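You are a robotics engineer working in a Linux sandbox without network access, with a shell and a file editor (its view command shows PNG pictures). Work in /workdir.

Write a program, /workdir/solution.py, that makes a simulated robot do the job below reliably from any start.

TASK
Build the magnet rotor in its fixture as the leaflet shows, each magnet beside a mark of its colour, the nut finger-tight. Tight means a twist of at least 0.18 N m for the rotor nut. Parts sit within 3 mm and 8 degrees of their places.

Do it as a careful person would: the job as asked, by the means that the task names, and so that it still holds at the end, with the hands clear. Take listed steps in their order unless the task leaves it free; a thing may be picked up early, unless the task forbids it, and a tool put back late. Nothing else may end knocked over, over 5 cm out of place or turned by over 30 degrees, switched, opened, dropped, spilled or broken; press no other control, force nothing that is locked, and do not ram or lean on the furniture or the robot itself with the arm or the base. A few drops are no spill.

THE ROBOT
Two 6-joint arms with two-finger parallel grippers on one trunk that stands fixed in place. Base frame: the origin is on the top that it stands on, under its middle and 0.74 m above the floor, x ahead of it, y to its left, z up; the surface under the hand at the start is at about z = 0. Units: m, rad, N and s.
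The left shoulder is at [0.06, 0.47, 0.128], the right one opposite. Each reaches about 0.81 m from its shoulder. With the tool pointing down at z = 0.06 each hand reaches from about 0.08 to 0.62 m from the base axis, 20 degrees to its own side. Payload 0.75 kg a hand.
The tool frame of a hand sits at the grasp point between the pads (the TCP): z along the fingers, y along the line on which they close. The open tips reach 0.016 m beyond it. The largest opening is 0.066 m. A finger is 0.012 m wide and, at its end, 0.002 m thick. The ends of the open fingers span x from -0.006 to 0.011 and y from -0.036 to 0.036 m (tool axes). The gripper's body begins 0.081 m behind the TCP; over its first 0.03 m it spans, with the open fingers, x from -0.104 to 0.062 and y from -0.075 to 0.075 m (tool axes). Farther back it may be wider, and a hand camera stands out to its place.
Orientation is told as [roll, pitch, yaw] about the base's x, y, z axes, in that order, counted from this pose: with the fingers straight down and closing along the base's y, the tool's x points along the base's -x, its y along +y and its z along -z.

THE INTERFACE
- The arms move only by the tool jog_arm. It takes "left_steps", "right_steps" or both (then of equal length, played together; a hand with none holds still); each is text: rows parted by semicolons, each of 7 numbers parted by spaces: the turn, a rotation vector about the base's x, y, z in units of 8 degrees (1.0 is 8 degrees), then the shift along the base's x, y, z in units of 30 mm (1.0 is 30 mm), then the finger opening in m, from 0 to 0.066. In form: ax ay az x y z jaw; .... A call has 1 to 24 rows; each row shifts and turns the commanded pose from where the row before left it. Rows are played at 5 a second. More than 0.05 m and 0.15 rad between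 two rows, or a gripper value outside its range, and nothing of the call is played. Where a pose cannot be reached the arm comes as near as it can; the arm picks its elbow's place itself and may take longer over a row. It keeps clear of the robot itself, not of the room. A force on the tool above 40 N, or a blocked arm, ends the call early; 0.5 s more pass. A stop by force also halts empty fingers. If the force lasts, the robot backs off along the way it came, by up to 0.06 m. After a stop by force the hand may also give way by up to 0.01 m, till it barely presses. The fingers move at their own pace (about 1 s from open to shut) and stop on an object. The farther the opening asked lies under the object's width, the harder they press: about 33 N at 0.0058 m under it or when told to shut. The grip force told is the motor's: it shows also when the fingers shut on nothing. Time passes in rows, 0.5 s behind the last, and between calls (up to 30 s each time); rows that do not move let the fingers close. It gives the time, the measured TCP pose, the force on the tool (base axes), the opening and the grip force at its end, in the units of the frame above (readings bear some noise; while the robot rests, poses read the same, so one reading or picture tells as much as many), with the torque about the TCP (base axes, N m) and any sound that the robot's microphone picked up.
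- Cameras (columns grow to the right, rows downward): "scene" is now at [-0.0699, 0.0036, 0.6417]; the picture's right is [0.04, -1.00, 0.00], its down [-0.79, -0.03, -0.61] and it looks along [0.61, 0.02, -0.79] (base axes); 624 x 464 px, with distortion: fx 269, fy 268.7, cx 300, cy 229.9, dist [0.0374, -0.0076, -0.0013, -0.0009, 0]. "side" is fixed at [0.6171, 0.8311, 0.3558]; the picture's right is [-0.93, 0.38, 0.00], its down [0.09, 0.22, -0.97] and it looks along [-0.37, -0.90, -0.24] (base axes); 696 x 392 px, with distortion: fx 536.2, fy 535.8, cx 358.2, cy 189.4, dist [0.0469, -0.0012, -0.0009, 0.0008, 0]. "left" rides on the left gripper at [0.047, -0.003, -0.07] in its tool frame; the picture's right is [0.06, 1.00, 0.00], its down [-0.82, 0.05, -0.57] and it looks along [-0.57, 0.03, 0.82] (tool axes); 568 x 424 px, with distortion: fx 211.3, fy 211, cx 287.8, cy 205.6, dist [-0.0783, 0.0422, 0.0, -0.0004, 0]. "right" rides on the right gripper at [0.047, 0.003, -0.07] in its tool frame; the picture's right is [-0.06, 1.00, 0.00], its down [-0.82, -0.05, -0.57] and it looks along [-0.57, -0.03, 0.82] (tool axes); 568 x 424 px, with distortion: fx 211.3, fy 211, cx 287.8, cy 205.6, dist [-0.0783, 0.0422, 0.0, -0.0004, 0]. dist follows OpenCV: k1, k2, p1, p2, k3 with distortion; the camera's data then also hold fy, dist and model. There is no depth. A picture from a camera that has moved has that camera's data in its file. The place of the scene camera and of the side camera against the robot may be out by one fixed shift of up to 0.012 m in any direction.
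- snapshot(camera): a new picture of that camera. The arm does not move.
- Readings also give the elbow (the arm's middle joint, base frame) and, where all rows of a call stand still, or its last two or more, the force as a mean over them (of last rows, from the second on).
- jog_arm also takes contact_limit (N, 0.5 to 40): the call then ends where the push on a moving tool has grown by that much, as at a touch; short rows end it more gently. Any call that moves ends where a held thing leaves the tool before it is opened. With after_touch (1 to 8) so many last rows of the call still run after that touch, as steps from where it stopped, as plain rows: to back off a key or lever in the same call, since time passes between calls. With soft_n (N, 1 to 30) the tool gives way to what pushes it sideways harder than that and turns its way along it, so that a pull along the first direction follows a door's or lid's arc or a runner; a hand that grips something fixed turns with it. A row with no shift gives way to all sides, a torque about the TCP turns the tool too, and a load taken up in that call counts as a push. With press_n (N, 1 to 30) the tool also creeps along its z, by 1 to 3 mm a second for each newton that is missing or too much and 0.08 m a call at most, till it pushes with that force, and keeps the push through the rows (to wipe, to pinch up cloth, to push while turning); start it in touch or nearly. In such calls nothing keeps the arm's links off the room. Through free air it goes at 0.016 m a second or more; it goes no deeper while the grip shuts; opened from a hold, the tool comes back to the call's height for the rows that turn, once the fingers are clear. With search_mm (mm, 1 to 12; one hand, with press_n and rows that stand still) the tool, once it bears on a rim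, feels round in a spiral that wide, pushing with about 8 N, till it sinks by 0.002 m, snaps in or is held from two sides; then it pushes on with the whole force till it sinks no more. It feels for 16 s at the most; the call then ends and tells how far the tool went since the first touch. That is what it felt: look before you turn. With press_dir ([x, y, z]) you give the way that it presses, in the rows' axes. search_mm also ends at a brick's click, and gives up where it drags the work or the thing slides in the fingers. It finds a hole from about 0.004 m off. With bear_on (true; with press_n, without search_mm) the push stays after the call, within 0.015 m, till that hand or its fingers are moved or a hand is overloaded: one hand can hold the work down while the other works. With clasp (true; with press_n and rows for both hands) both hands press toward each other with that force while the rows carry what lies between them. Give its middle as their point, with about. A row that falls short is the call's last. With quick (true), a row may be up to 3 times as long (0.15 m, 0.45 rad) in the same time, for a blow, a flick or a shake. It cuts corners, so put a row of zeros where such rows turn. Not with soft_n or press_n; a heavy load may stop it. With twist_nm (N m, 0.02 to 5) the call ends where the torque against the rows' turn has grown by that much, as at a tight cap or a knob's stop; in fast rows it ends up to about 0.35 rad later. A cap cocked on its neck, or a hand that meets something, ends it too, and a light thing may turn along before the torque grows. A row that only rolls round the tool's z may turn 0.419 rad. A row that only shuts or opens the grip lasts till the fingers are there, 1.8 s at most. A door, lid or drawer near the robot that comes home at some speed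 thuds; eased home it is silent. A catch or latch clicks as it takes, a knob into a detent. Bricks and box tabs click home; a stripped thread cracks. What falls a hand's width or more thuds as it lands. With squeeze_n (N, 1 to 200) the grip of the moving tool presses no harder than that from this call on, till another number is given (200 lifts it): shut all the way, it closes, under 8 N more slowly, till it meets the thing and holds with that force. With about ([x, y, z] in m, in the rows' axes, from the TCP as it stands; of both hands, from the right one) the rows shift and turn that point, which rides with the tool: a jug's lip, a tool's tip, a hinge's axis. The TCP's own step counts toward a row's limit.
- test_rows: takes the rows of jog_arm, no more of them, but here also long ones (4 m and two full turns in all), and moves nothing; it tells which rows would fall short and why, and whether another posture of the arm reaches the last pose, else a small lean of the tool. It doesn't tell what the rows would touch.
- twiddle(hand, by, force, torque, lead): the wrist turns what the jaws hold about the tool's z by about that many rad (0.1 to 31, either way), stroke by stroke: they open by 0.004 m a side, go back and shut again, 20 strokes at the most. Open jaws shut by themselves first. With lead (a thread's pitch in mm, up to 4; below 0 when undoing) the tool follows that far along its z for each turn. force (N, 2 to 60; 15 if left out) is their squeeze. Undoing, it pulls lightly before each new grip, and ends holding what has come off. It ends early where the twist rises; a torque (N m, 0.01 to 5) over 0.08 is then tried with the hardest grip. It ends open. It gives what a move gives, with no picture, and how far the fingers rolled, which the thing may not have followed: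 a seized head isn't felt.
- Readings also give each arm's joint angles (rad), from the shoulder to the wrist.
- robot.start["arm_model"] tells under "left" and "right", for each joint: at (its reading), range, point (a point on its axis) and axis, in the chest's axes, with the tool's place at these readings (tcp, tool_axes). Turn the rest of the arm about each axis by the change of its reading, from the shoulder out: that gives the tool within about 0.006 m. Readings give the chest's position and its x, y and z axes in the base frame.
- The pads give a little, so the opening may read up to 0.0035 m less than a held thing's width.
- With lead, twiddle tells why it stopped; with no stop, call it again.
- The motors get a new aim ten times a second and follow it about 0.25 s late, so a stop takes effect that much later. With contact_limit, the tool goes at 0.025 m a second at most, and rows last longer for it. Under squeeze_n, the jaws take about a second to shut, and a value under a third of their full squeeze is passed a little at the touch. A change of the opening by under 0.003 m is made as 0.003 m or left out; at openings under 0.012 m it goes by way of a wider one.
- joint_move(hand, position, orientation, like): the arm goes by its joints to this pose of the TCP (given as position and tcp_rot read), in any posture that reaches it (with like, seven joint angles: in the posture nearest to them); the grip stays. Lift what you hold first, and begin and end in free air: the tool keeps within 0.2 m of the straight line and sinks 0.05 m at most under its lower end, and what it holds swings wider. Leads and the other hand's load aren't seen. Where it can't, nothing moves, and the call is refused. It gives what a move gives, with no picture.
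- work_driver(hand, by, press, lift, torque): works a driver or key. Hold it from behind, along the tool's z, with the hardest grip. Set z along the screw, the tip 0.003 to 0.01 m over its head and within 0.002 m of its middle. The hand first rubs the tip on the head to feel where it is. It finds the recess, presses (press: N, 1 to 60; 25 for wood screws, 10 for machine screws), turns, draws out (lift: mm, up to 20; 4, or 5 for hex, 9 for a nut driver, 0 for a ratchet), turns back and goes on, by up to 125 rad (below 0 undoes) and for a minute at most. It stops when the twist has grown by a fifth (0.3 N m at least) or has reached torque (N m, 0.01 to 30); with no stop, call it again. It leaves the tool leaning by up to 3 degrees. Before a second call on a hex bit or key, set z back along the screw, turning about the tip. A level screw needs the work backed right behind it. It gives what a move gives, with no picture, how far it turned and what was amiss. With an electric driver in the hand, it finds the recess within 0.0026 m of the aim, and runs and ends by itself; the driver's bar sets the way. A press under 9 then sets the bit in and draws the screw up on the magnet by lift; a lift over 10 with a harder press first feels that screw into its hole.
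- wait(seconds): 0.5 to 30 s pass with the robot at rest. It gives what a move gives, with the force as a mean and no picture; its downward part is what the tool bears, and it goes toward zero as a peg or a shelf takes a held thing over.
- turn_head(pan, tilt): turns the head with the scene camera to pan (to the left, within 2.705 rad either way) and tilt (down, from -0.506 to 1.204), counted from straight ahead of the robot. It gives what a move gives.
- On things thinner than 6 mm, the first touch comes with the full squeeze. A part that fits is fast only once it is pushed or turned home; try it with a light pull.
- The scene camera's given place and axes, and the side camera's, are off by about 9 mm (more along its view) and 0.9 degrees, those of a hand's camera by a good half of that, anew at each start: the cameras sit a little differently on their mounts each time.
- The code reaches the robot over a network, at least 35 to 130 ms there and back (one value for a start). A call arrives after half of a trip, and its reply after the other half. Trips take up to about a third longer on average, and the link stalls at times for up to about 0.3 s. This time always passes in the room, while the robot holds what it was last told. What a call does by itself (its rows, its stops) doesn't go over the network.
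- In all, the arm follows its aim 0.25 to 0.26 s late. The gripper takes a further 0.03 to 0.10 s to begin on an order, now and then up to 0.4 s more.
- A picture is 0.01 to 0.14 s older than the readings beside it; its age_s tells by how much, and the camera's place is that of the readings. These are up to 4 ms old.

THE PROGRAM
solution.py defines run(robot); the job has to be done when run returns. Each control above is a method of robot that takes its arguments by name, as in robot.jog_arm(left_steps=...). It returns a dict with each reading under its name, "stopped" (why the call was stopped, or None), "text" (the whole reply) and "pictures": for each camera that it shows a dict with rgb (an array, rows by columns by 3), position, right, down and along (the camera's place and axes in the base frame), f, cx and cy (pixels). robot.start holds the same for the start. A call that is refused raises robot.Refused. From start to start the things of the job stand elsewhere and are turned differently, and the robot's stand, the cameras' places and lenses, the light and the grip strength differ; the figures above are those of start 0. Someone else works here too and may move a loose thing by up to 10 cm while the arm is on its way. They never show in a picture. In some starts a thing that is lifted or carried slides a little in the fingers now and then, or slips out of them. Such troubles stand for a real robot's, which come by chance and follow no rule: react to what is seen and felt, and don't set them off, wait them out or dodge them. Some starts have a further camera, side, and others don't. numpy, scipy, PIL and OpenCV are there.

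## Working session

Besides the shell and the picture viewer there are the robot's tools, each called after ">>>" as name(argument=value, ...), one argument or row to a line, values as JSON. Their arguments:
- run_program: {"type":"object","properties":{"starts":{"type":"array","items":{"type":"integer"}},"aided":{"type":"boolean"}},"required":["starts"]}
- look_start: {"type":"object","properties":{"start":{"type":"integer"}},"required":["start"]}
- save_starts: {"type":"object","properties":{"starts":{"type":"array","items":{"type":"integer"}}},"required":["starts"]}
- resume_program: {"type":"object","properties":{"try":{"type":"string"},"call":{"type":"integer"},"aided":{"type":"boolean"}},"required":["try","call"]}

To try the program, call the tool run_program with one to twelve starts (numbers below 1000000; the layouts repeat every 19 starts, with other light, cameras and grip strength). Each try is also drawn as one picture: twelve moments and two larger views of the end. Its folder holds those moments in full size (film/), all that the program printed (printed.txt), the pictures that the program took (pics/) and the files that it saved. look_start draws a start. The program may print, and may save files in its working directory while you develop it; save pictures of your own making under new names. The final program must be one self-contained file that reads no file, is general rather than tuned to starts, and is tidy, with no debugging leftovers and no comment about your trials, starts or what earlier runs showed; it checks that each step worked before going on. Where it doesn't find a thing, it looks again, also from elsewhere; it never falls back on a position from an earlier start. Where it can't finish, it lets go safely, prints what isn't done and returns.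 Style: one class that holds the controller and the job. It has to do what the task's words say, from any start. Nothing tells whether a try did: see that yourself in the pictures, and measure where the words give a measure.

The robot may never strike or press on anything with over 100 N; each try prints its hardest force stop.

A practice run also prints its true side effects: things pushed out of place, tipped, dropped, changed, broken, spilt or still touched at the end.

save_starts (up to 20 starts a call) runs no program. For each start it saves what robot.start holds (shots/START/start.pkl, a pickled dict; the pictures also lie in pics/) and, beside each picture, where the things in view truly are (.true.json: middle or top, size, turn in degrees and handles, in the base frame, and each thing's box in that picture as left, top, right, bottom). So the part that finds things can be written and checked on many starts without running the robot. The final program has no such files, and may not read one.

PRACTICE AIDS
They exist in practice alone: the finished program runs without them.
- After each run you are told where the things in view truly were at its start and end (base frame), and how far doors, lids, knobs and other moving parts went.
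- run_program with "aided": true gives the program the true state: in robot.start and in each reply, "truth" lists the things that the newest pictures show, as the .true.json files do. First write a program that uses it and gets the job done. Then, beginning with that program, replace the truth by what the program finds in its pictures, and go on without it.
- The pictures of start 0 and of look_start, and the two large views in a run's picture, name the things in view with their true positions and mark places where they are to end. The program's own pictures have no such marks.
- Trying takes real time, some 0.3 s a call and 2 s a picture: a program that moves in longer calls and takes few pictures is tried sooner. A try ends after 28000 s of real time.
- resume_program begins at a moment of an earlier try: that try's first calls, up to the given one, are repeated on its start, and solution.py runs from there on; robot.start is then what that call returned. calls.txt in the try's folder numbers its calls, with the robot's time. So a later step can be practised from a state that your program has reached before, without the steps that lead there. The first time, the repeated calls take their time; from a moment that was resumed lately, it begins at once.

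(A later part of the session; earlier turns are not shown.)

```bash
cd /workdir && cat src/d_arm.py
```

```text
# ---------------------------------------------------------------- arm kinematics

REAL_JOINTS = [0, 1, 3, 4, 5, 6]
LAST_JOINT = np.eye(6)[5]
LEAST_ELBOW, LEAST_AIM = 0.52, 0.42  # the arm is straight at an elbow angle of 0.19
FRICTION = np.array([0.002, 0.012, 0.006, 0.003, 0.004, 0.002])
PLAY = np.array([0.2, 0.3, 0.3, 1.5, 1.5, 1.0]) * DEG
OPEN, HOVER, CARRY = 0.066, 0.165, 0.08
LEVEL, ON_AXIS, IN_PLACE = [2, 3, 4], [0, 1, 2, 3, 4], [0, 1, 2, 3, 4, 5]  # which of x, y, z and the turns are known


def to_chain(model, chest):
    """An arm's joints. The arms are mirror images: sense times the last joint's angle grows clockwise from above."""
    axes = np.array(model["axis"])[REAL_JOINTS]
    return SimpleNamespace(axes=axes / norm(axes)[:, None], sense=np.sign(axes[0, 2]),
                           points=np.array(model["point"])[REAL_JOINTS] + chest,
                           zero=np.array(model["at"])[REAL_JOINTS], limits=np.array(model["range"])[REAL_JOINTS],
                           tool=pose(np.add(model["tcp"], chest),
                                     Rotation.from_matrix(np.transpose(model["tool_axes"])).as_matrix()))


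def forward(chain, joints):
    """The tool's pose, and how it shifts and turns with each joint."""
    frame, axes, points = np.eye(4), [], []
    for axis, point, angle in zip(chain.axes, chain.points, joints - chain.zero):
        axes.append(frame[:3, :3] @ axis)
        points.append(apply(frame, point))
        frame = frame @ pose(point) @ turn(angle * axis) @ pose(-point)
    frame = frame @ chain.tool
    return frame, np.c_[np.cross(axes, frame[:3, 3] - points), axes].T


def solve(chain, goal, seed=None):
    """Joint angles for a pose of the tool, or None where there are none."""
    if seed is None:
        waist = heading(goal[:3, 3] - chain.points[1])
        seed = [chain.sense * waist, 0.4, 1.3, 0.0, 1.2, chain.sense * wrap(waist - heading(goal[:3, 1]) + np.pi / 2)]
    joints = np.array(seed, float)
    for _ in range(30):
        frame, slopes = forward(chain, joints)
        miss = gap(frame, goal)
        if np.abs(miss).max() < 2e-6:
            return joints
        step = np.linalg.solve(slopes.T @ slopes + 1e-7 * np.eye(6), slopes.T @ miss)
        joints += step * min(1.0, 0.4 / np.abs(step).max())
    return None


def within_reach(chain, joints):
    return (joints is not None and joints[2] > LEAST_ELBOW
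            and (joints > chain.limits[:, 0] + 0.1).all() and (joints < chain.limits[:, 1] - 0.1).all())


class Trouble(Exception):
    """A step did not work out."""


# ---------------------------------------------------------------- controller and job

class RotorBuilder:
    """Drives the two arms by sight and builds the rotor with them."""

    def __init__(self, robot):
        self.robot = robot
        self.arms = [self.new_arm(side) for side in ("right", "left")]
        self.note(robot.start)
        for arm in self.arms:
            arm.aim = arm.joints.copy()
            arm.lens = inverse(arm.read) @ to_view(robot.start["pictures"][arm.side]).pose
        self.places, self.yaws, self.wrong, self.leaflet, self.view = {}, {}, [], None, None
        self.pockets = {colour: tray_pockets(colour) for colour in COLOURS}
        self.mounted, self.slots, self.post = [], [], None
        self.mishaps, self.misled, self.tight = 0, False, False

    def new_arm(self, side):
        """A joint rests where its aim, less its sag and the lead that friction takes up, puts it.

        errors: offsets of the six joints, the camera's mounting error, and the fixture's x, y and yaw."""
        start = self.robot.start
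        doubt = np.r_[np.array([1, 1.5, 1.5, 2, 2, 2]) * DEG, [0.0004] * 3, [0.5 * DEG] * 3, 0.02, 0.02, 2 * DEG]
        return SimpleNamespace(side=side, chain=to_chain(start["arm_model"][side], start["chest position"]),
                               jaw=OPEN, load=None, knows_fixture=False, adrift=False, barred=[], sag=np.zeros(6),
                               lead=np.zeros(6), mount=np.eye(4), errors=np.zeros(15), doubt=np.diag(doubt ** 2))

    # ------------------------------------------------------------ moving

    def note(self, reply):
        for arm in self.arms:
            axes = Rotation.from_euler("xyz", reply[arm.side + "_tcp_rot"]).as_matrix() @ DOWN
            arm.joints = np.array(reply[arm.side + "_joint angles"])[REAL_JOINTS]
            arm.width, arm.force = reply[arm.side + "_width"], np.array(reply[arm.side + "_wrist_force"])
            arm.twist = reply[arm.side + "_moment"][2]
            self.note_pose(arm, pose(reply[arm.side + "_position"], axes))
        return reply

    def note_pose(self, arm, read):
        joints = solve(arm.chain, read, arm.joints)
        arm.read, arm.joints = read, arm.joints if joints is None else joints

    def tool(self, arm):
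        """Where the tool truly is, as far as its camera has shown."""
        return forward(arm.chain, arm.joints + arm.errors[:6])[0]

    def play(self, arm, aims, **options):
        """Takes the commanded pose through a list of joint aims."""
        rows, last = [], forward(arm.chain, arm.aim)[0]
        aims = np.array(aims)
        aims[:, 2] = np.maximum(aims[:, 2], LEAST_AIM)
        for aim in aims:
            following = forward(arm.chain, aim)[0]
            step, last = gap(last, following), following
            count = int(max(norm(step[:3]) / 0.046, norm(step[3:]) / 0.145)) + 1
            units = np.r_[step[3:] / (8 * DEG), step[:3] / 0.03] / count
            rows += [" ".join(f"{value:.4f}" for value in (*units, arm.jaw))] * count
        arm.aim = aims[-1]
        for first in range(0, len(rows), 24):
            reply = self.note(self.robot.jog_arm(**{arm.side + "_steps": ";".join(rows[first:first + 24])}, **options))
            why = reply["stopped"]
            if not why and "out of reach" in reply["text"]:
                why = "it came too near the robot's body"
                arm.barred.append(self.tool(arm))
            if why:
                arm.aim, arm.sag, arm.lead, arm.adrift = arm.joints.copy(), np.zeros(6), np.zeros(6), True
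                if "left the tool" in why:
                    arm.load = None
                raise Trouble(f"the {arm.side} arm was stopped: {why}")

    def renew_aim(self, arm):
        """A stop shifts the commanded pose by an unknown amount. This sets it to the aim again."""
        aim, arm.adrift = forward(arm.chain, arm.aim)[0], False
        angles = Rotation.from_matrix(aim[:3, :3] @ DOWN).as_euler("xyz")
        self.note(self.robot.joint_move(hand=arm.side, position=aim[:3, 3].tolist(), orientation=angles.tolist(),
                                        like=np.insert(arm.aim, 2, 0.0).tolist()))

    def track(self, arm, joints, goal, pace):
        """True joint angles along a straight line to a goal."""
        last, origin, track = solve(arm.chain, goal), forward(arm.chain, joints)[0][:3, 3], [joints]
        if last is None:
            raise Trouble(f"the {arm.side} arm cannot reach {np.round(goal[:3, 3], 3)}")
        count = int(max(norm(goal[:3, 3] - origin) / pace, np.abs(last - joints).max() / 0.13)) + 1
        for share in np.arange(1, count + 1) / count:
            seed = joints + share * (last - joints)
            frame = pose(origin + share * (goal[:3, 3] - origin), forward(arm.chain, seed)[0][:3, :3])
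            solved = solve(arm.chain, frame, seed)
            track.append(seed if solved is None else solved)
        return np.array(track)

    def glide(self, arm, goal, pace=0.03, free=True):
        """Moves along a straight line, leading each joint by its friction. Free moves teach the sag.

        A stretched arm with a load bends slowly, since its friction then reads as a hard push."""
        track, aims = self.track(arm, arm.joints + arm.errors[:6], goal, pace) - arm.errors[:6], []
        for step, joints in zip(np.diff(track, axis=0), track[1:]):
            arm.lead = arm.lead + (np.sign(step) * FRICTION - arm.lead) * np.minimum(np.abs(step) / 0.003, 1)
            count = 1 + int(bool(arm.load) * (step[1] < 0) * max(step[2], 0) / max(0.015, 0.15 * (joints[2] - 0.7)))
            aims += [joints - step * rest / count + arm.sag + arm.lead for rest in reversed(range(count))]
        self.play(arm, aims + aims[-1:] * (1 + (pace > 0.01)))
        travel = norm((track[-1] - track[0])[:3])
        arm.doubt[:6, :6] += np.eye(6) * (0.006 * norm(track[-1] - track[0])) ** 2
        if free:
            arm.sag = np.clip(arm.sag + (0.9 if travel > 0.1 else 0.6) * (track[-1] - arm.joints), -0.1, 0.1)

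    def settle(self, arm, goal, held, within=0.002, pace=0.01):
        """Brings a thing at some pose in the hand to rest near a goal."""
        for _ in range(4):
            miss = gap(self.tool(arm) @ held, goal)
            if norm(miss[:3] * [1, 1, 0.6]) < within and norm(miss[3:]) < 8 * within:
                return
            self.glide(arm, goal @ inverse(held), pace)

    def nudge(self, arm, held, *moves):
        """Takes the aim through small shifts and turns of a thing at some pose in the hand."""
        aim = forward(arm.chain, arm.aim)[0]
        pivot = pose((aim @ held)[:3, 3])
        aims = [solve(arm.chain, pivot @ twist(move) @ inverse(pivot) @ aim, arm.aim) for move in moves]
        if any(joints is None for joints in aims):
            raise Trouble(f"the {arm.side} arm is at the end of its reach")
        self.play(arm, aims + aims[-1:])

    def sink(self, arm, seat, held, end=0.0, step=0.0018, gain=0.5, force=5.0, rolls=()):
        """Comes down over a seat in short steps, correcting the way after each, to the height end or until
        it presses with some force. There it tries rolls to and fro. Returns how far the thing is from the seat."""
        miss, owed, rolls = gap(self.tool(arm) @ held, seat), 0.0, list(rolls)
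        free = max(arm.force[2], 2.0)
        while -miss[2] > end + 0.0005:
            down = min(step if owed < step else 0.0018, 0.0008 - miss[2] - end)
            if owed < 0.002 or (owed < 0.014 and arm.force[2] < free + force):
                self.nudge(arm, held, np.r_[gain * miss[:2], -down, 0, 0, gain * miss[5] * (abs(miss[5]) > 0.008)])
            elif rolls and -miss[2] > end + 0.0045:
                down, roll = 0.0, rolls.pop(0)
                self.nudge(arm, held, *([0, 0, 0, 0, 0, roll * np.sin(phase)] for phase in np.arange(1, 17) * np.pi / 8))
            else:
                break
            before, miss = miss, gap(self.tool(arm) @ held, seat)
            sunk = miss[2] - before[2]
            owed = max(owed + down - sunk, 0.0) * (0.6 if sunk > 0.0008 else 1.0)
        return -miss[:3]

    def ease(self, arm):
        """Takes the downward push off, so that the hand stays where it is when the fingers open."""
        self.nudge(arm, np.eye(4), [0, 0, np.clip((arm.force[2] - 1) / 1100, 0.002, 0.014), 0, 0, 0])

    def roll(self, arm, angle, **options):
        """Turns the hand clockwise by its last joint alone. Returns whether it got there without a stop."""
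        shares = np.linspace(0, 1, int(abs(angle) / 0.14) + 2)[1:]
        try:
            self.play(arm, [arm.aim + share * angle * arm.chain.sense * LAST_JOINT for share in (*shares, 1.0)], **options)
        except Trouble:
            return False
        return True

    def grip(self, arm, opening, **options):
        arm.jaw = opening
        self.play(arm, [arm.aim] * 3, **options)

    # ------------------------------------------------------------ seeing

    def snap(self, arm):
        view = to_view(self.robot.snapshot(camera=arm.side)["pictures"][arm.side])
        self.note_pose(arm, view.pose @ inverse(arm.lens))
        return view

    def calibrate_camera(self, arm):
        """Finds how the hand's camera sits on its mount from where the open fingers show."""
        def model(eye):
            return finger_edges(arm.width)

        for least in (0.9, 0.87, 0.8, 0.65):
            view = self.snap(arm)
            sight = arm.read[:3, 3] - view.pose[:3, 3]
            guesses = [slide(view, model, pose(share * sight) @ arm.read, 50) for share in np.linspace(-0.3, 0.3, 11)]
            seen, quality = max((fit(view, model, guess, [0.01] * 3 + [0.008] * 3, (5, 3, 2, 1.5)) for guess in guesses),
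                                key=lambda result: result[1])
            if quality > least:
                arm.mount = inverse(seen) @ arm.read
                return
            self.roll(arm, -0.6 * arm.chain.sense * np.sign(arm.joints[5]))
        raise Trouble(f"the {arm.side} camera does not show the fingers clearly")

    def camera_pose(self, arm):
        return self.tool(arm) @ twist(arm.errors[6:12]) @ arm.mount @ arm.lens

    def look(self, arm):
        """A picture from the hand, with the camera's true place and the fingers marked as covering."""
        view = self.snap(arm)
        view.pose = self.camera_pose(arm)
        return hide(view, *(apply(self.tool(arm), finger) for finger in finger_solids(arm.width)))

    def learn_errors(self, arm, view, seen, level=0.0, doubts=(0.0005, 0.2 * DEG), known=LEVEL):
        """Corrects the arm's errors by a thing that stands upright at a given level, or is even a landmark.

        A great surprise is put down to play in the joints. Returns the thing's pose after the correction."""
        tool, slopes = forward(arm.chain, arm.joints + arm.errors[:6])
        slopes = np.c_[slopes, np.kron(np.eye(2), tool[:3, :3]), -np.eye(6)[:, [0, 1, 5]]]
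        slopes[:3, :12] += np.cross(slopes[3:, :12].T, seen[:3, 3] - tool[:3, 3]).T
        expected = upright(pose(seen[:3, 3] * [1, 1, 0], seen[:3, :3])) if known == LEVEL else self.fixture_pose(arm)
        miss, slopes = gap(seen, pose(level * Z) @ expected)[known], slopes[known]
        noise = np.diag(np.repeat(doubts, 3)[known] ** 2)
        if miss @ np.linalg.solve(slopes @ arm.doubt @ slopes.T + noise, miss) > 4 * len(known):
            arm.doubt += np.diag(np.r_[PLAY, np.zeros(6), [0.003 * (known != LEVEL)] * 2, 0.0] ** 2)
        gain = arm.doubt @ slopes.T @ np.linalg.inv(slopes @ arm.doubt @ slopes.T + noise)
        arm.errors += gain @ miss
        arm.doubt -= gain @ slopes @ arm.doubt
        before, view.pose = view.pose, self.camera_pose(arm)
        return view.pose @ inverse(before) @ seen

    def fixture_pose(self, arm):
        return pose([*arm.errors[12:14], 0.0]) @ turn(arm.errors[14] * Z)
```

```bash
cd /workdir && sed -n 1,350p src/e_job.py
```

```text
    def sight(self, arm, model, guess, span, cover=(), level=0.0, **options):
        """The pose of a thing that stands upright near a guess, or None where it does not show.

        Where its level is known, the sighting also corrects the arm's errors."""
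        self.view = hide(self.look(arm), *cover)
        seen, quality = locate(self.view, model, guess, span)
        if quality < 0.5 or seen[2, 2] < np.cos(9 * DEG) or (level is not None and abs(seen[2, 3] - level) > 0.02):
            return None
        return seen if level is None else self.learn_errors(arm, self.view, seen, level, **options)

    # ------------------------------------------------------------ knowing the table
    # Places are kept as the scene camera gives them; each arm has its own shift against that.

    def shift(self, arm):
        return self.fixture_pose(arm)[:3, 3] - self.places["fixture"]

    def overviews(self):
        """Pictures of the whole table: from the head at several angles, then from the hands."""
        for arm in self.arms:
            self.park(arm)
        for pan, tilt in ((0.0, 1.1), (0.4, 1.0), (-0.4, 1.0)):
            self.note(self.robot.turn_head(pan=pan, tilt=tilt))
            yield to_view(self.robot.snapshot(camera="scene")["pictures"]["scene"])
        for arm in self.arms:
            side = np.sign(arm.chain.points[1, 1])
            self.glide(arm, tool_pose([0.18, side * 0.26, 0.26], -side * 0.9))
            view = self.look(arm)
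            self.park(arm)
            if "fixture" in self.places:
                view.pose = pose(-self.shift(arm)) @ view.pose
            yield view

    def find_station(self):
        for view in self.overviews():
            self.leaflet = leaflet_distance(view)
            found = [peaks(likeness(view, name) * (self.leaflet > 0), 1, least)
                     for name, least in (("fixture", 0.62), ("tray", 0.25))]
            if all(found):
                self.places["fixture"], self.places["tray"] = (best[0][0] for best in found)
                for arm in self.arms:
                    arm.errors[12:14] = self.places["fixture"][:2]
                return
        raise Trouble("the fixture and the magnet tray are not in sight")

    def survey(self, wanted):
        """Finds the loose parts anew, and goes on looking until the wanted one is among them or in the tray."""
        names = [name for name in ("shaft", "core", "ring", "nut") if name not in self.mounted]
        names += [wanted] * (wanted in COLOURS)
        magnet_homes = (drum(0.035, 0.05, 0.1) + self.places["fixture"],
                        np.vstack([slab(-0.04, 0.04, 0.052, z) for z in (0.015, 0.05)]) + self.places["tray"])
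        for view in self.overviews():
            free = (self.leaflet > 0) & (norm(CELLS) > 0.05)
            for name, half in (("fixture", (0.04, 0.05)), ("tray", (0.045, 0.065)), ("stand", (0.02, 0.02))):
                if name in self.places:
                    free &= (np.abs(CELLS - self.places[name])[..., :2] > half).any(-1)
            sought, options = names + ["stand"] * ("stand" not in self.places), []
            for name in sought:
                scores = likeness(hide(view, *magnet_homes) if name in COLOURS else view, name) * free
                for other, place in self.wrong:
                    scores[norm(CELLS - place) < 0.02 * (other == name)] *= 0.6
                options.append(peaks(scores, 3, 0.33) + [(None, 0.0)])
            apart = (choice for choice in product(*options)
                     if all(a is None or b is None or norm(a - b) > 0.033 for (a, _), (b, _) in combinations(choice, 2)))
            for name, (place, _) in zip(sought, max(apart, key=lambda choice: sum(score for _, score in choice))):
                self.places.pop(name, None)
                if place is not None:
                    self.places[name] = place
            if wanted in self.places or self.pockets.get(wanted):
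                return
        if wanted in COLOURS:
            self.pockets[wanted] = tray_pockets(wanted)
        raise Trouble(f"the {wanted} is not in sight")

    def obstacles(self, arm, skip):
        """Upright blocks as x, y, half length, half width, rounding and top."""
        sizes = {"fixture": [(0.05, 0.06, 0.001, 0.012), (0, 0, 0.026, BOSS_TOP)],
                 "tray": [(0.048, 0.066, 0.004, 0.007), (0.037, 0.049, 0.004, 0.047)],
                 "stand": [(0.03, 0.03, 0.005, 0.007), (0, 0, 0.024, STAND_TOP)]}
        sizes.update({name: [(0, 0, item.radius + 0.005, item.height)] for name, item in PARTS.items()})
        blocks = [(0, 0, 0, 0, 0.045, 0.09), (-0.015, 0, 0, 0, 0.02, 0.7)]
        blocks += [(*other.chain.points[1, :2], 0, 0, 0.085, 0.2) for other in self.arms]
        for name, place in self.places.items():
            if name not in skip:
                blocks += [(*(place + self.shift(arm))[:2], *size) for size in sizes[name]]
        for name in set(self.mounted) - set(skip):
            blocks += [(*arm.errors[12:14], 0, 0, norm(solid[0, :2]), PARTS[name].seat + solid[:, 2].max())
                       for solid in PARTS[name].solids]
        return np.array(blocks)

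    def clearance(self, arm, points, skip=()):
        blocks = self.obstacles(arm, skip)
        beside = norm(np.maximum(np.abs(points[:, None, :2] - blocks[:, :2]) - blocks[:, 2:4], 0)) - blocks[:, 4]
        leaning_back = points - self.shift(arm) - points[:, 2:] * X * np.tan(LEAFLET_LEAN)
        return min(np.maximum(beside, points[:, 2:] - blocks[:, 5]).min(),
                   np.maximum(self.leaflet[cell_of(leaning_back)], points[:, 2] - 0.28).min())

    # ------------------------------------------------------------ getting about

    def comfort(self, arm, tools, opening, skip=()):
        """How good some poses of a hand are: None if out of reach, else mostly their clearance."""
        joints = [solve(arm.chain, tool) for tool in tools]
        if not all(within_reach(arm.chain, angles) for angles in joints):
            return None
        room = self.clearance(arm, np.vstack([apply(tool, hand_points(opening)) for tool in tools]), skip)
        stretch = max(0.0, 1.0 - min(angles[2] for angles in joints))
        refusals = sum(norm(gap(tools[0], barred) * [1, 1, 0, 0.2, 0.2, 0.2]) < 0.04 for barred in arm.barred)
        return room, min(4 * room - 0.018, room, 0.02) - 0.001 * abs(joints[0][5]) - 0.025 * stretch - 0.1 * refusals

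    def travel(self, arm, goal, skip=()):
        """Goes up to the goal's height at least, over to it by a way that is clear, and down."""
        start = self.tool(arm)
        if start[2, 3] < goal[2, 3] - 0.005:
            self.glide(arm, at_height(start, self.highest(arm, start, goal[2, 3])), pace=0.015)
            start = self.tool(arm)
        points = hand_points(arm.jaw)
        if arm.load:
            points = np.vstack([points, *(apply(arm.held, solid) for solid in PARTS[arm.load].solids)])
        over = at_height(goal, self.highest(arm, goal, start[2, 3]))
        aside = pose([0.2, 0.5 * arm.chain.points[1, 1], max(start[2, 3], goal[2, 3])])
        back = (start[:3, 3] - goal[:3, 3]) * [1, 1, 0]
        ways = [[pose(0.08 * back / norm(back)) @ over] * int(norm(back) > 0.12)]
        ways += [[pose(0.06 * bearing(angle * DEG)) @ over] for angle in range(0, 360, 60)]
        ways += [[pose(aside[:3, 3], frame[:3, :3]) for frame in (start, goal)] + way for way in ways]
        best, room = [], -1.0
        for way in ways:
            track = [arm.joints + arm.errors[:6]]
            if all(within_reach(arm.chain, solve(arm.chain, frame)) for frame in way):
                for frame in way + [over]:
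                    track += list(self.track(arm, track[-1], frame, 0.012)[1:])
                rooms = [self.clearance(arm, apply(forward(arm.chain, joints)[0], points), skip) for joints in track]
                enough = min(0.012, rooms[0], rooms[-1]) - 0.002
                if min(rooms) > room:
                    best, room = way, min(rooms)
                if room >= enough:
                    break
        for frame in best:
            self.glide(arm, frame)
        self.glide(arm, over, pace=0.02)
        if over[2, 3] > goal[2, 3] + 0.005:
            self.glide(arm, goal, pace=0.02)

    def highest(self, arm, frame, height):
        """The greatest height up to a given one at which a pose is within reach."""
        while height > frame[2, 3] and not within_reach(arm.chain, solve(arm.chain, at_height(frame, height))):
            height -= 0.004
        return max(height, frame[2, 3])

    def park(self, arm):
        goal = tool_pose([0.24, 0.9 * arm.chain.points[1, 1], 0.25], 0.0)
        if norm(gap(self.tool(arm), goal)[:3]) > 0.03:
            if self.leaflet is None or "fixture" not in self.places:
                self.glide(arm, goal)
            else:
                self.travel(arm, at_height(goal, 0.19))
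                self.glide(arm, goal)

    def hover(self, arm, tool):
        return at_height(tool, self.highest(arm, tool, HOVER))

    def vantage(self, arm, tool):
        """Where to look from at what lies under a pose of the tool. After each mishap it is a little elsewhere."""
        spot = self.hover(arm, pose(0.025 * bearing(2.4 * self.mishaps)) @ tool)
        usable = self.mishaps and (self.comfort(arm, [spot], OPEN) or [0])[0] > 0.008
        return spot if usable else self.hover(arm, tool)

    def take_turn(self, arm):
        """Sends the other arm out of the way. An arm's first turn starts with a far and a near look at the fixture."""
        self.park(self.arms[arm is self.arms[0]])
        if arm.knows_fixture:
            return
        arm.jaw = OPEN
        toward = heading(self.places["fixture"] - arm.chain.points[1])
        for height, yaw, least, span in ((HOVER, 0.5 * toward, 0.015, 70), (0.13, 0.0, 0.0, 15)):
            spots = (tool_pose(self.fixture_pose(arm)[:3, 3] - back * bearing(toward) + height * Z, yaw)
                     for back in np.arange(least, 0.3, 0.01))
            spot = next(spot for spot in spots if within_reach(arm.chain, solve(arm.chain, pose(0.02 * Z) @ spot)))
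            if not arm.knows_fixture or self.clearance(arm, apply(spot, hand_points(OPEN))) > 0.01:
                self.travel(arm, spot if arm.knows_fixture else self.vantage(arm, spot))
                self.sight_fixture(arm, span)
                arm.knows_fixture = True

    def load_solids(self, arm):
        return [apply(self.tool(arm) @ arm.held, solid) for solid in PARTS[arm.load].solids] if arm.load else []

    def sight_fixture(self, arm, span=25, spared=()):
        for span in (span, span + 25):
            seen = self.sight(arm, partial(rotor_edges, built=self.mounted, spared=spared), self.fixture_pose(arm), span,
                              self.load_solids(arm), known=IN_PLACE)
            if seen is not None:
                return seen
        raise Trouble(f"the {arm.side} hand does not see the fixture")

    # ------------------------------------------------------------ planning

    def seat_of(self, arm, name, slot):
        """Where a part belongs, as far as it is known without a new look."""
        return self.fixture_pose(arm) @ pose(PARTS[name].seat * Z) @ in_slot(slot)

    def carry_height(self, name):
        """How high a part's foot is carried."""
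        return {"shaft": CARRY, "red": 0.110, "blue": 0.110}.get(name, 0.143)

    def plan_mounting(self, arm, name, held, seat):
        """The best way round for a held part on its seat, as merit and pose, or None."""
        item, options = PARTS[name], []
        for angle in item.turns:
            turned = seat @ turn(angle * Z)
            tools = [at_height(turned, height) @ inverse(held) for height in (item.seat + item.stop, self.carry_height(name))]
            rating = self.comfort(arm, tools, item.width + 0.004, ("fixture", *PARTS))
            if rating and rating[0] > 0:
                options.append((rating[1], turned))
        return max(options, key=lambda option: option[0], default=None)

    def plan_grips(self, arm, name, where, leans=(0.0,), skip=()):
        """The ways in which an arm can take a part, as merit, room, and the part's pose in the hand."""
        item, options = PARTS[name], []
        for lean, yaw in product(leans, item.grips):
            held = inverse(grip_pose(item, yaw, lean))
            tool = where @ inverse(held)
            rating = self.comfort(arm, [tool, at_height(tool, max(HOVER - 0.02, tool[2, 3]))], approach_opening(item),
                                  (name, *skip))
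            if rating:
                askew = {"shaft": abs(yaw), "nut": 2 * abs(np.sin(3 * yaw))}.get(name, 0.0)
                options.append((rating[1] - 0.015 * abs(lean) - 0.004 * askew, rating[0], held))
        return sorted(options, key=lambda option: -option[0])

    def plan_direct(self, arm, name, where, slot, skip=()):
        """The best grip with which an arm can both take a part and mount it, as merit and pose, or None."""
        options, seat = [], self.seat_of(arm, name, slot)
        for merit, room, held in self.plan_grips(arm, name, where, skip=skip):
            key_in_view = name != "shaft" or held[0, 0] < -0.7
            mounting = room > 0.002 and key_in_view and self.plan_mounting(arm, name, held, seat)
            if mounting:
                options.append((merit + mounting[0], held))
            if len(PARTS[name].turns) > 2:
                break
        return max(options, key=lambda option: option[0], default=None)

    def plan_pick(self, name, place, yaw, slot, arms, skip=()):
        """The arm and the grip for a part, and whether that arm can go on to mount it."""
        wheres = [(arm, pose(place + self.shift(arm)) @ turn(yaw * Z)) for arm in arms]
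        direct = [(plan, arm) for arm, where in wheres for plan in [self.plan_direct(arm, name, where, slot, skip)] if plan]
        if direct:
            (_, held), arm = max(direct, key=lambda option: option[0][0])
            return arm, held, True
        others = [(option, arm) for arm, where in wheres
                  for option in self.plan_grips(arm, name, where, (0.0, 0.3, -0.3, 0.55, -0.55), skip)[:1]]
        if not others:
            self.wrong.append((name, self.places.pop(name, place)))
            raise Trouble(f"the {name} is out of reach")
        (_, _, held), arm = max(others, key=lambda option: option[0][0])
        return arm, held, False

    def plan_spot(self, arm, slot):
        """A free spot to stand the held part on, if possible one from which an arm can mount it."""
        name, item, now = arm.load, PARTS[arm.load], self.tool(arm) @ arm.held
        middle = self.places["fixture"]
        spots = [np.array([x, y, 0.0]) for x in np.arange(0.06, 0.46, 0.02) for y in np.arange(-0.36, 0.37, 0.02)]
        rooms = [self.clearance(arm, (spot + self.shift(arm))[None] + 0.003 * Z, (name,)) - item.radius for spot in spots]
        spans = [max(norm((spot - other.chain.points[1])[:2]) for other in (arm, self.nearest_arm())) for spot in spots]
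        order = np.argsort([-min(room, 0.05) + 0.1 * norm(spot - middle) + 0.5 * max(span - 0.49, 0)
                            for spot, room, span in zip(spots, rooms, spans)])
        usable = []
        for spot in (spots[index] for index in order if rooms[index] > 0.015 and spans[index] < 0.55):
            for yaw in np.radians([0, 60, -60, 120, -120, 180]):
                where = pose(spot + self.shift(arm)) @ turn((heading(now[:3, 0]) + yaw) * Z)
                tools = [at_height(where, height) @ inverse(arm.held) for height in (0.0, CARRY)]
                rating = self.comfort(arm, tools, approach_opening(item), (name,))
                if rating and rating[0] > 0.008 and rating[1] > -0.05:
                    usable.append(where)
                    if any(self.plan_direct(other, name, pose(self.shift(other) - self.shift(arm)) @ where, slot)
                           for other in self.arms):
                        return where
        if not usable:
            raise Trouble(f"there is no free spot for the {name}")
        return usable[0]

    def nearest_arm(self):
        return min(self.arms, key=lambda arm: norm(arm.chain.points[1] - self.places["fixture"]))

    # ------------------------------------------------------------ handling

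    def find_key(self, arm, where):
        """Looks at the standing shaft from several sides. Returns its pose and whether its key showed."""
        tools = [tool_pose(where[:3, 3] + 0.095 * Z, yaw) for yaw in np.radians(np.arange(0, 360, 30))]
        tools = [tool for tool in tools if (self.comfort(arm, [tool], OPEN, ("shaft",)) or [0])[0] > 0.008]
        tools.sort(key=lambda tool: solve(arm.chain, tool)[5] * -np.sign(arm.joints[5] + 1e-9))
        self.settle(arm, pose(where[:3, 3] + 0.095 * Z, self.tool(arm)[:3, :3]), np.eye(4), 0.004, 0.02)
        sightings = []
        for tool in tools:
            self.glide(arm, pose(where[:3, 3] + 0.095 * Z, tool[:3, :3]))
            seen = self.sight(arm, shaft_edges, pose(where[:3, 3]), 10, level=where[2, 3], doubts=PARTS["shaft"].doubts)
            if seen is None:
                raise Trouble("the shaft is no longer where it was")
            where = pose(seen[:3, 3])
            sightings.append((self.view, where @ swing(Z, seen[:3, 2])))
        angle, shown = key_turn(sightings)
        return where @ turn(angle * Z), shown

    def sight_part(self, arm, name, guess):
        """The pose of a part that stands on the table near a guess, turned as the part is, or None."""
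        item, span = PARTS[name], 40
        if name in COLOURS:
            view = self.look(arm)
            fits = [locate(view, item.edges, guess @ turn(angle * Z), span) for angle in np.radians(range(0, 180, 20))]
            best = np.argmax([quality + 0.1 * (index == 0) for index, (_, quality) in enumerate(fits)])
            seen = self.sight(arm, item.edges, fits[best][0], 4, level=None)
            found = seen is not None and shows_magnet(self.view, seen, name)
            return self.stand_up(seen, name, 0.0, None) if found else None
        if name == "core":
            view = self.look(arm)
            guess = slide(view, core_rims, guess, span)
            guess, span = fit(view, core_rims, guess, [0.015] * 3 + [0.03, 0.03, 1e-4], (6, 4, 2))[0], 4
            guess = guess @ turn(best_turn([(view, guess)], core_edges, 120 * DEG)[0] * Z)
        seen = self.sight(arm, item.edges, guess, span, doubts=item.doubts)
        if seen is not None and name == "core":
            seen = max((seen @ turn(third * 120 * DEG * Z) for third in range(3)),
                       key=lambda frame: support(self.view, frame, keyway_edges))
        if seen is not None and name == "nut":
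            seen = seen @ turn(hexagon_turn(self.view, seen) * Z)
        return seen

    def pick_loose(self, name, slot):
        """Takes a part from the table. Returns the arm and whether it can mount the part."""
        for _ in range(3):
            place, yaw = self.places[name], self.yaws.get(name, 0.0)
            arm, held, _ = self.plan_pick(name, place, yaw, slot, self.arms)
            self.take_turn(arm)
            where = pose(place + self.shift(arm)) @ turn(yaw * Z)
            arm.jaw = OPEN
            self.travel(arm, self.vantage(arm, where @ inverse(held)))
            where = self.sight_part(arm, name, where)
            if where is None:
                self.wrong.append((name, self.places.pop(name)))
                raise Trouble(f"the {name} is not where it seemed to be")
            self.remember(arm, name, where)
            if norm(self.places[name] - place) < 0.025 and (slot is None or abs(wrap(self.yaws[name] - yaw, np.pi)) < 0.3):
                break
        where, sure = self.find_key(arm, where) if name == "shaft" else (upright(where), True)
        _, held, direct = self.plan_pick(name, self.places[name], heading(where[:3, 0]), slot, [arm])
        del self.places[name]
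        where = self.close_in(arm, name, where, held)
        if where is None:
            raise Trouble(f"the {name} is no longer where it was")
        self.grasp(arm, name, where, held)
        self.lift(arm)
        return arm, direct and sure

    def pick_magnet(self, colour, slot):
```

```bash
cd /workdir && sed -n 350,700p src/e_job.py
```

```text
    def pick_magnet(self, colour, slot):
        """Takes the next magnet of a colour from the tray. Returns the arm and whether it can mount the magnet."""
        pockets = self.pockets[colour]
        arm, held, direct = self.plan_pick(colour, self.places["tray"] + pockets[0], 0.0, slot, self.arms, ("tray",))
        self.take_turn(arm)
        tray = pose(self.places["tray"] + self.shift(arm))
        arm.jaw = OPEN
        self.travel(arm, self.vantage(arm, tray @ pose(pockets[0]) @ inverse(held)))
        tray = self.sight(arm, tray_edges, tray, 30, doubts=(0.002, 0.7 * DEG))
        if tray is None:
            raise Trouble("the magnet tray does not show")
        self.places["tray"] = tray[:3, 3] * [1, 1, 0] - self.shift(arm)
        where = self.close_in(arm, colour, at_height(upright(tray) @ pose(pockets[0]), TRAY_TOP), held, TRAY_TOP)
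        if where is not None:
            self.grasp(arm, colour, where, held)
            self.lift(arm)
        pockets.pop(0)
        if where is None:
            raise Trouble(f"a pocket for the {colour} magnets is empty")
        return arm, direct

    def remember(self, arm, name, where):
        self.places[name], self.yaws[name] = where[:3, 3] * [1, 1, 0] - self.shift(arm), heading(where[:3, 0])

    def close_in(self, arm, name, where, held, level=0.0):
        """Brings the open fingers just over a standing part by sight. Returns its pose, or None if it is gone."""
        item = PARTS[name]
        above = 0.004 if name == "shaft" else item.height - item.tips + 0.006
        if name != "shaft":
            self.travel(arm, self.hover(arm, where @ inverse(held)))
        arm.jaw = approach_opening(item)
        self.settle(arm, pose((above + 0.01) * Z) @ where, held, pace=0.02)
        model = partial(item.edges, covered=POCKET * (level > 0)) if name in COLOURS else item.edges
        for last in (False, True):
            seen = self.sight(arm, model, where, 10, level=None if name in COLOURS else level, doubts=item.doubts)
            if seen is None or (name in COLOURS and not shows_magnet(self.view, seen, name)):
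                return None
            if name == "nut":
                seen = seen @ turn(hexagon_turn(self.view, seen) * Z)
            where = self.stand_up(seen, name, level, where if name in ("shaft", "ring") else None)
            if not last:
                self.glide(arm, pose(above * Z) @ where @ inverse(held), pace=0.003)
        return where

    def grasp(self, arm, name, where, held):
        """Sinks the open fingers around a part and shuts them on it."""
        self.sink(arm, where, held, 0.008, 0.004)
        if self.sink(arm, where, held)[2] < 0.004:
            self.grip(arm, 0.0)
        if not -0.004 < arm.width - PARTS[name].width < 0.005 or arm.width < 0.002:
            raise Trouble(f"the fingers did not close on the {name}")
        arm.load, arm.held = name, inverse(self.tool(arm)) @ where
        arm.held[1, 3] = 0.0

    def lift(self, arm):
        self.glide(arm, pose(0.025 * Z) @ self.tool(arm), pace=0.005)
        self.check_load(arm, True)

    def stand_up(self, seen, name, level, like):
        """A sighted pose made upright and moved along the line of sight to its known level."""
        top = apply(seen, (COLLAR_TOP if name == "shaft" else PARTS[name].height) * Z)
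        ray, rise = top - self.view.pose[:3, 3], top[2] - seen[2, 3]
        if name not in ("core", "shaft"):
            top = top + ray * (level + rise - top[2]) / ray[2]
        return pose(top - rise * Z) @ turn(heading((seen if like is None else like)[:3, 0]) * Z)

    def check_load(self, arm, fresh=False):
        """Checks that the part is still held, and sees how it sits in the fingers now."""
        name, item = arm.load, PARTS[arm.load]
        view, tool = self.look(arm), self.tool(arm)
        if arm.width < max(item.width - 0.005, 0.002):
            arm.load = None
            raise Trouble(f"the {name} has slipped out of the fingers")
        before = tool @ arm.held
        if name in COLOURS:
            seen, quality = slid_magnet(view, before, name)
            seen = fit(view, item.edges, seen, [0.001, 0.0004, 0.002, 0.01, 0.05, 0.01], (2, 1.5))[0]
            change = np.abs(gap(np.eye(4), inverse(before) @ seen))
            if not fresh and (change < [0.0007, 0.0005, 0.0022, 0.04, 0.05, 0.04]).all():
                seen = before
        else:
            seen, quality = slid_part(view, tool, arm.held, name)
        if quality < 0.5:
            return
        if name == "shaft":
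            angle, shown = key_turn([(view, seen)])
            seen = seen @ turn(angle * Z * (shown and abs(wrap(angle)) > 9 * DEG))
        arm.held = inverse(tool) @ seen

    def let_go(self, arm):
        tool = self.tool(arm)
        self.ease(arm)
        self.grip(arm, release_opening(arm.width))
        arm.load = None
        self.glide(arm, pose(0.012 * Z) @ tool, pace=0.004, free=False)
        self.glide(arm, at_height(tool, self.highest(arm, tool, max(HOVER, tool[2, 3] + 0.012))), pace=0.015)

    def put_down(self, arm, slot):
        """Stands the held part on a free spot."""
        name = arm.load
        where = self.plan_spot(arm, slot)
        self.travel(arm, at_height(where, CARRY) @ inverse(arm.held))
        self.check_load(arm)
        self.settle(arm, at_height(where, 0.02), arm.held, 0.003, 0.015)
        self.check_load(arm)
        self.glide(arm, at_height(where, 0.009) @ inverse(arm.held), pace=0.003)
        self.sink(arm, where, arm.held, -0.01, gain=0.2)
        where = at_height(upright(self.tool(arm) @ arm.held), 0.0)
        self.remember(arm, name, where)
        self.let_go(arm)
        self.post = None

    def sight_seat(self, arm, name, slot):
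        if slot is None:
            return self.sight_fixture(arm) @ pose(PARTS[name].seat * Z)
        return self.sight_core(arm) @ in_slot(slot)

    def sight_core(self, arm):
        """The mounted core's pose."""
        level = PARTS["core"].seat
        cover = self.load_solids(arm) + [apply(self.fixture_pose(arm), drum(0.0085, 0.098, 0.13))]
        for span in (20, 45):
            seen = self.sight(arm, partial(core_edges, filled=self.slots), self.fixture_pose(arm) @ pose(level * Z),
                              span, cover, level, known=ON_AXIS)
            if seen is not None:
                return seen
        raise Trouble("the core does not show on the shaft")

    def mount(self, arm, slot):
        """Carries the held part to the rotor and fits it."""
        name, item = arm.load, PARTS[arm.load]
        rough = self.seat_of(arm, name, slot)
        plan = self.plan_mounting(arm, name, arm.held, rough)
        if plan is None:
            raise Trouble(f"the {name} cannot be mounted as it is held")
        way_round, seat = inverse(rough) @ plan[1], plan[1]
        self.travel(arm, at_height(seat, self.carry_height(name)) @ inverse(arm.held))
        self.post = arm, seat @ inverse(arm.held)
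        if name == "shaft":
            self.check_load(arm)
        for attempt in range(8):
            self.settle(arm, pose((item.mouth + 0.013) * Z) @ seat, arm.held)
            for last in (False, True):
                self.check_load(arm)
                seat = self.sight_seat(arm, name, slot) @ way_round
                if not last:
                    self.glide(arm, pose((item.mouth + 0.008) * Z) @ seat @ inverse(arm.held), pace=0.003)
            miss = self.sink(arm, seat, arm.held, item.mouth + 0.002)
            if norm(miss[:2]) > item.aim * (1 + 0.15 * attempt):
                continue
            rolls = np.radians([6, 12, 18] if len(item.turns) == 1 else [3])
            miss = self.sink(arm, seat, arm.held, max(item.mouth - 0.006, item.stop), rolls=rolls)
            if miss[2] < item.mouth - 0.004:
                miss = self.sink(arm, seat, arm.held, item.stop, 0.004, 0.2, 8.0, rolls)
            if miss[2] < item.enough:
                return
            self.glide(arm, pose((item.mouth + 0.013 - miss[2]) * Z) @ self.tool(arm), pace=0.005, free=False)
        raise Trouble(f"the {name} does not go in")

    def roll_range(self, arm):
        """How far back and how far on the hand can turn where it is, as clockwise angles of its last joint."""
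        ends = []
        for step in (-0.1, 0.1):
            joints = arm.joints + arm.errors[:6]
            while True:
                following = joints + step * arm.chain.sense * LAST_JOINT
                points = apply(forward(arm.chain, following)[0], hand_points(0.04))
                if abs(following[5]) > 2.85 or self.clearance(arm, points, PARTS) < 0.012:
                    break
                joints = following
            ends.append(arm.chain.sense * (joints[5] - arm.errors[5]))
        return ends

    def tighten(self, arm):
        """Runs the nut down in strokes, each with a new grip on its flats, until it takes the twist."""
        item, flat = PARTS["nut"], 60 * DEG
        held = inverse(tool_pose((0.0035 + TIPS) * Z, 0.0))
        first, last = self.roll_range(arm)
        arm.load, heights = None, []
        while len(heights) < 8 or heights[-1] < heights[-7] - 0.001:
            self.ease(arm)
            self.grip(arm, approach_opening(item))
            self.roll(arm, -flat * np.floor((arm.chain.sense * arm.joints[5] - first) / flat + 0.1))
            seen, height = self.sight_fitted(arm, "nut", None)
            if seen is None:
                raise Trouble("the nut does not show on the shaft")
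            heights.append(height)
            askew, seated = wrap(gap(seen, self.tool(arm) @ held)[5], flat), height < HOME
            if seated and abs(askew) > 7 * DEG:
                self.roll(arm, askew)
            nut = pose(seen[:3, 3]) @ turn(heading((self.tool(arm) @ held)[:3, 0]) * Z)
            for _ in range(8):
                miss = gap(self.tool(arm) @ held, nut)[:3]
                if norm(miss * [1, 1, 0.6]) < 0.001:
                    break
                self.nudge(arm, held, np.r_[np.clip(0.6 * miss, -0.002, 0.002), 0, 0, 0])
            self.grip(arm, 0.0)
            if arm.width > item.width - 0.004:
                met = not self.roll(arm, last - arm.chain.sense * arm.joints[5], twist_nm=0.2)
                if met and seated and self.twist_nut(arm) > TIGHT:
                    self.tight = True
                    self.centre_rotor(arm)
                    return
        raise Trouble("the nut does not run down")

    def twist_nut(self, arm):
        """Twists the nut hard, but not so hard that it forces the fingers apart. Returns a twist read twice."""
        width, twists = arm.width, [0.0, 0.0]
        while len(twists) < 20 and twists[-1] < 1.5 * TIGHT and arm.width < width + 0.0005:
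            self.roll(arm, 0.02)
            twists.append(arm.twist)
        return sorted(twists)[-2]

    def centre_rotor(self, arm):
        """Tightening has turned the rotor to the end of its key's play. This takes it back to the middle."""
        start = arm.joints[5]
        for _ in range(16):
            if abs(arm.joints[5] - start) > KEY_PLAY or arm.twist < -0.15:
                return
            self.roll(arm, -0.015)

    # ------------------------------------------------------------ checking

    def sight_fitted(self, arm, name, slot):
        """The pose of a part on the rotor and its height over its seat, both None where it does not show there."""
        if slot is None:
            rotor = self.sight_fixture(arm, spared=[name])
            seen = fit_on_shaft(self.view, rotor, name)
            return seen, None if seen is None else (inverse(rotor) @ seen)[2, 3] - PARTS[name].seat
        seat = self.sight_core(arm) @ in_slot(slot)
        height = magnet_height(self.view, seat, name)
        return None if height is None else seat @ pose(height * Z), height

    def inspect(self, name, slot):
        """Looks for a part from where a hand last brought it over the rotor, then from either side of that."""
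        arm, tool = self.post
        self.take_turn(arm)
        self.grip(arm, OPEN)
        for aside in (0.0, 0.7, -0.7):
            spot = self.hover(arm, tool @ turn(aside * Z))
            if aside and (self.comfort(arm, [spot], OPEN) or [0])[0] < 0.005:
                continue
            if norm(gap(self.tool(arm), spot) * [1, 1, 1, 0, 0, 0.1]) > 0.025:
                self.travel(arm, spot)
            seen, height = self.sight_fitted(arm, name, slot)
            if seen is not None:
                return seen, height
        return None, None

    def regrip(self, name, where):
        """Takes hold again of a part that sits on the rotor."""
        arm, item = self.post[0], PARTS[name]
        held = min((inverse(grip_pose(item, yaw, 0.0)) for yaw in item.grips),
                   key=lambda grip: norm(gap(self.post[1], where @ inverse(grip))[3:]))
        self.grip(arm, release_opening(item.width))
        self.settle(arm, pose(0.025 * Z) @ upright(where), held)
        self.misled = True  # until the fingers bear the sighting out
        self.grasp(arm, name, upright(where), held)
        self.misled = False
        return arm

    # ------------------------------------------------------------ the job

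    def fetch(self, name, slot):
        """Gets a part into a hand that can mount it, by way of the table if need be."""
        for _ in range(3):
            if slot is None or (self.mishaps and name not in self.places):
                self.survey(name)
            arm, direct = self.pick_loose(name, slot) if name in self.places else self.pick_magnet(name, slot)
            if direct:
                return arm
            self.put_down(arm, slot)
        raise Trouble(f"the {name} cannot be held so that it can be mounted")

    def free_hands(self, slot):
        """Lifts the hands clear, and stands a part that is still held on the table."""
        for arm in self.arms:
            if not arm.jaw and not arm.load:
                self.let_go(arm)
            tool = self.tool(arm)
            if tool[2, 3] < HOVER - 0.015 or arm.load or arm.adrift:
                self.glide(arm, at_height(tool, self.highest(arm, tool, HOVER + 0.025)), pace=0.008, free=False)
            if arm.adrift:
                self.renew_aim(arm)
            if arm.load:
                self.put_down(arm, slot)

    def advance(self, name, slot):
        """Does what a part needs next, from wherever it is now. Returns True once it is seen to be home."""
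        self.free_hands(slot)
        seen, height = self.inspect(name, slot) if self.post and not self.misled else (None, None)
        self.misled = False
        if seen is None:
            arm = self.fetch(name, slot)
            self.mount(arm, slot)
        elif height < (HOME if slot is None else 0.008) and (self.tight or name != "nut"):
            self.mounted.append(name)
            self.slots += [slot] * (slot is not None)
            self.post, self.mishaps = None, 0
            return True
        else:
            arm = self.regrip(name, seen)
            if name != "nut":
                raise Trouble(f"the {name} did not go home")
        if name == "nut":
            self.tighten(arm)
        self.let_go(arm)
        return False

    def get_ready(self):
        for arm in self.arms:
            self.park(arm)
            self.calibrate_camera(arm)
        self.find_station()
        return True

    def withdraw(self):
        self.free_hands(None)
        for arm in self.arms:
            self.park(arm)
        return True

    def persist(self, tries, action, *arguments):
        """Repeats an action until it reports success. Returns whether it did."""
        for _ in range(tries):
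            try:
                if action(*arguments):
                    return True
            except (Trouble, self.robot.Refused) as trouble:
                print(f"Trouble: {trouble}")
                self.mishaps += 1
        return False

    def build(self):
        if self.persist(3, self.get_ready):
            for name, slot in STEPS:
                if not self.persist(12, self.advance, name, slot):
                    break
        if not self.persist(4, self.withdraw):
            print("Not done: drawing the hands back.")
        left = [name + " magnet" * (name in COLOURS) for name, _ in STEPS[len(self.mounted):]]
        print(f"Not done: fitting the {', '.join(left)}." if left else "The rotor is built and its nut is tight.")


def run(robot):
    RotorBuilder(robot).build()
```

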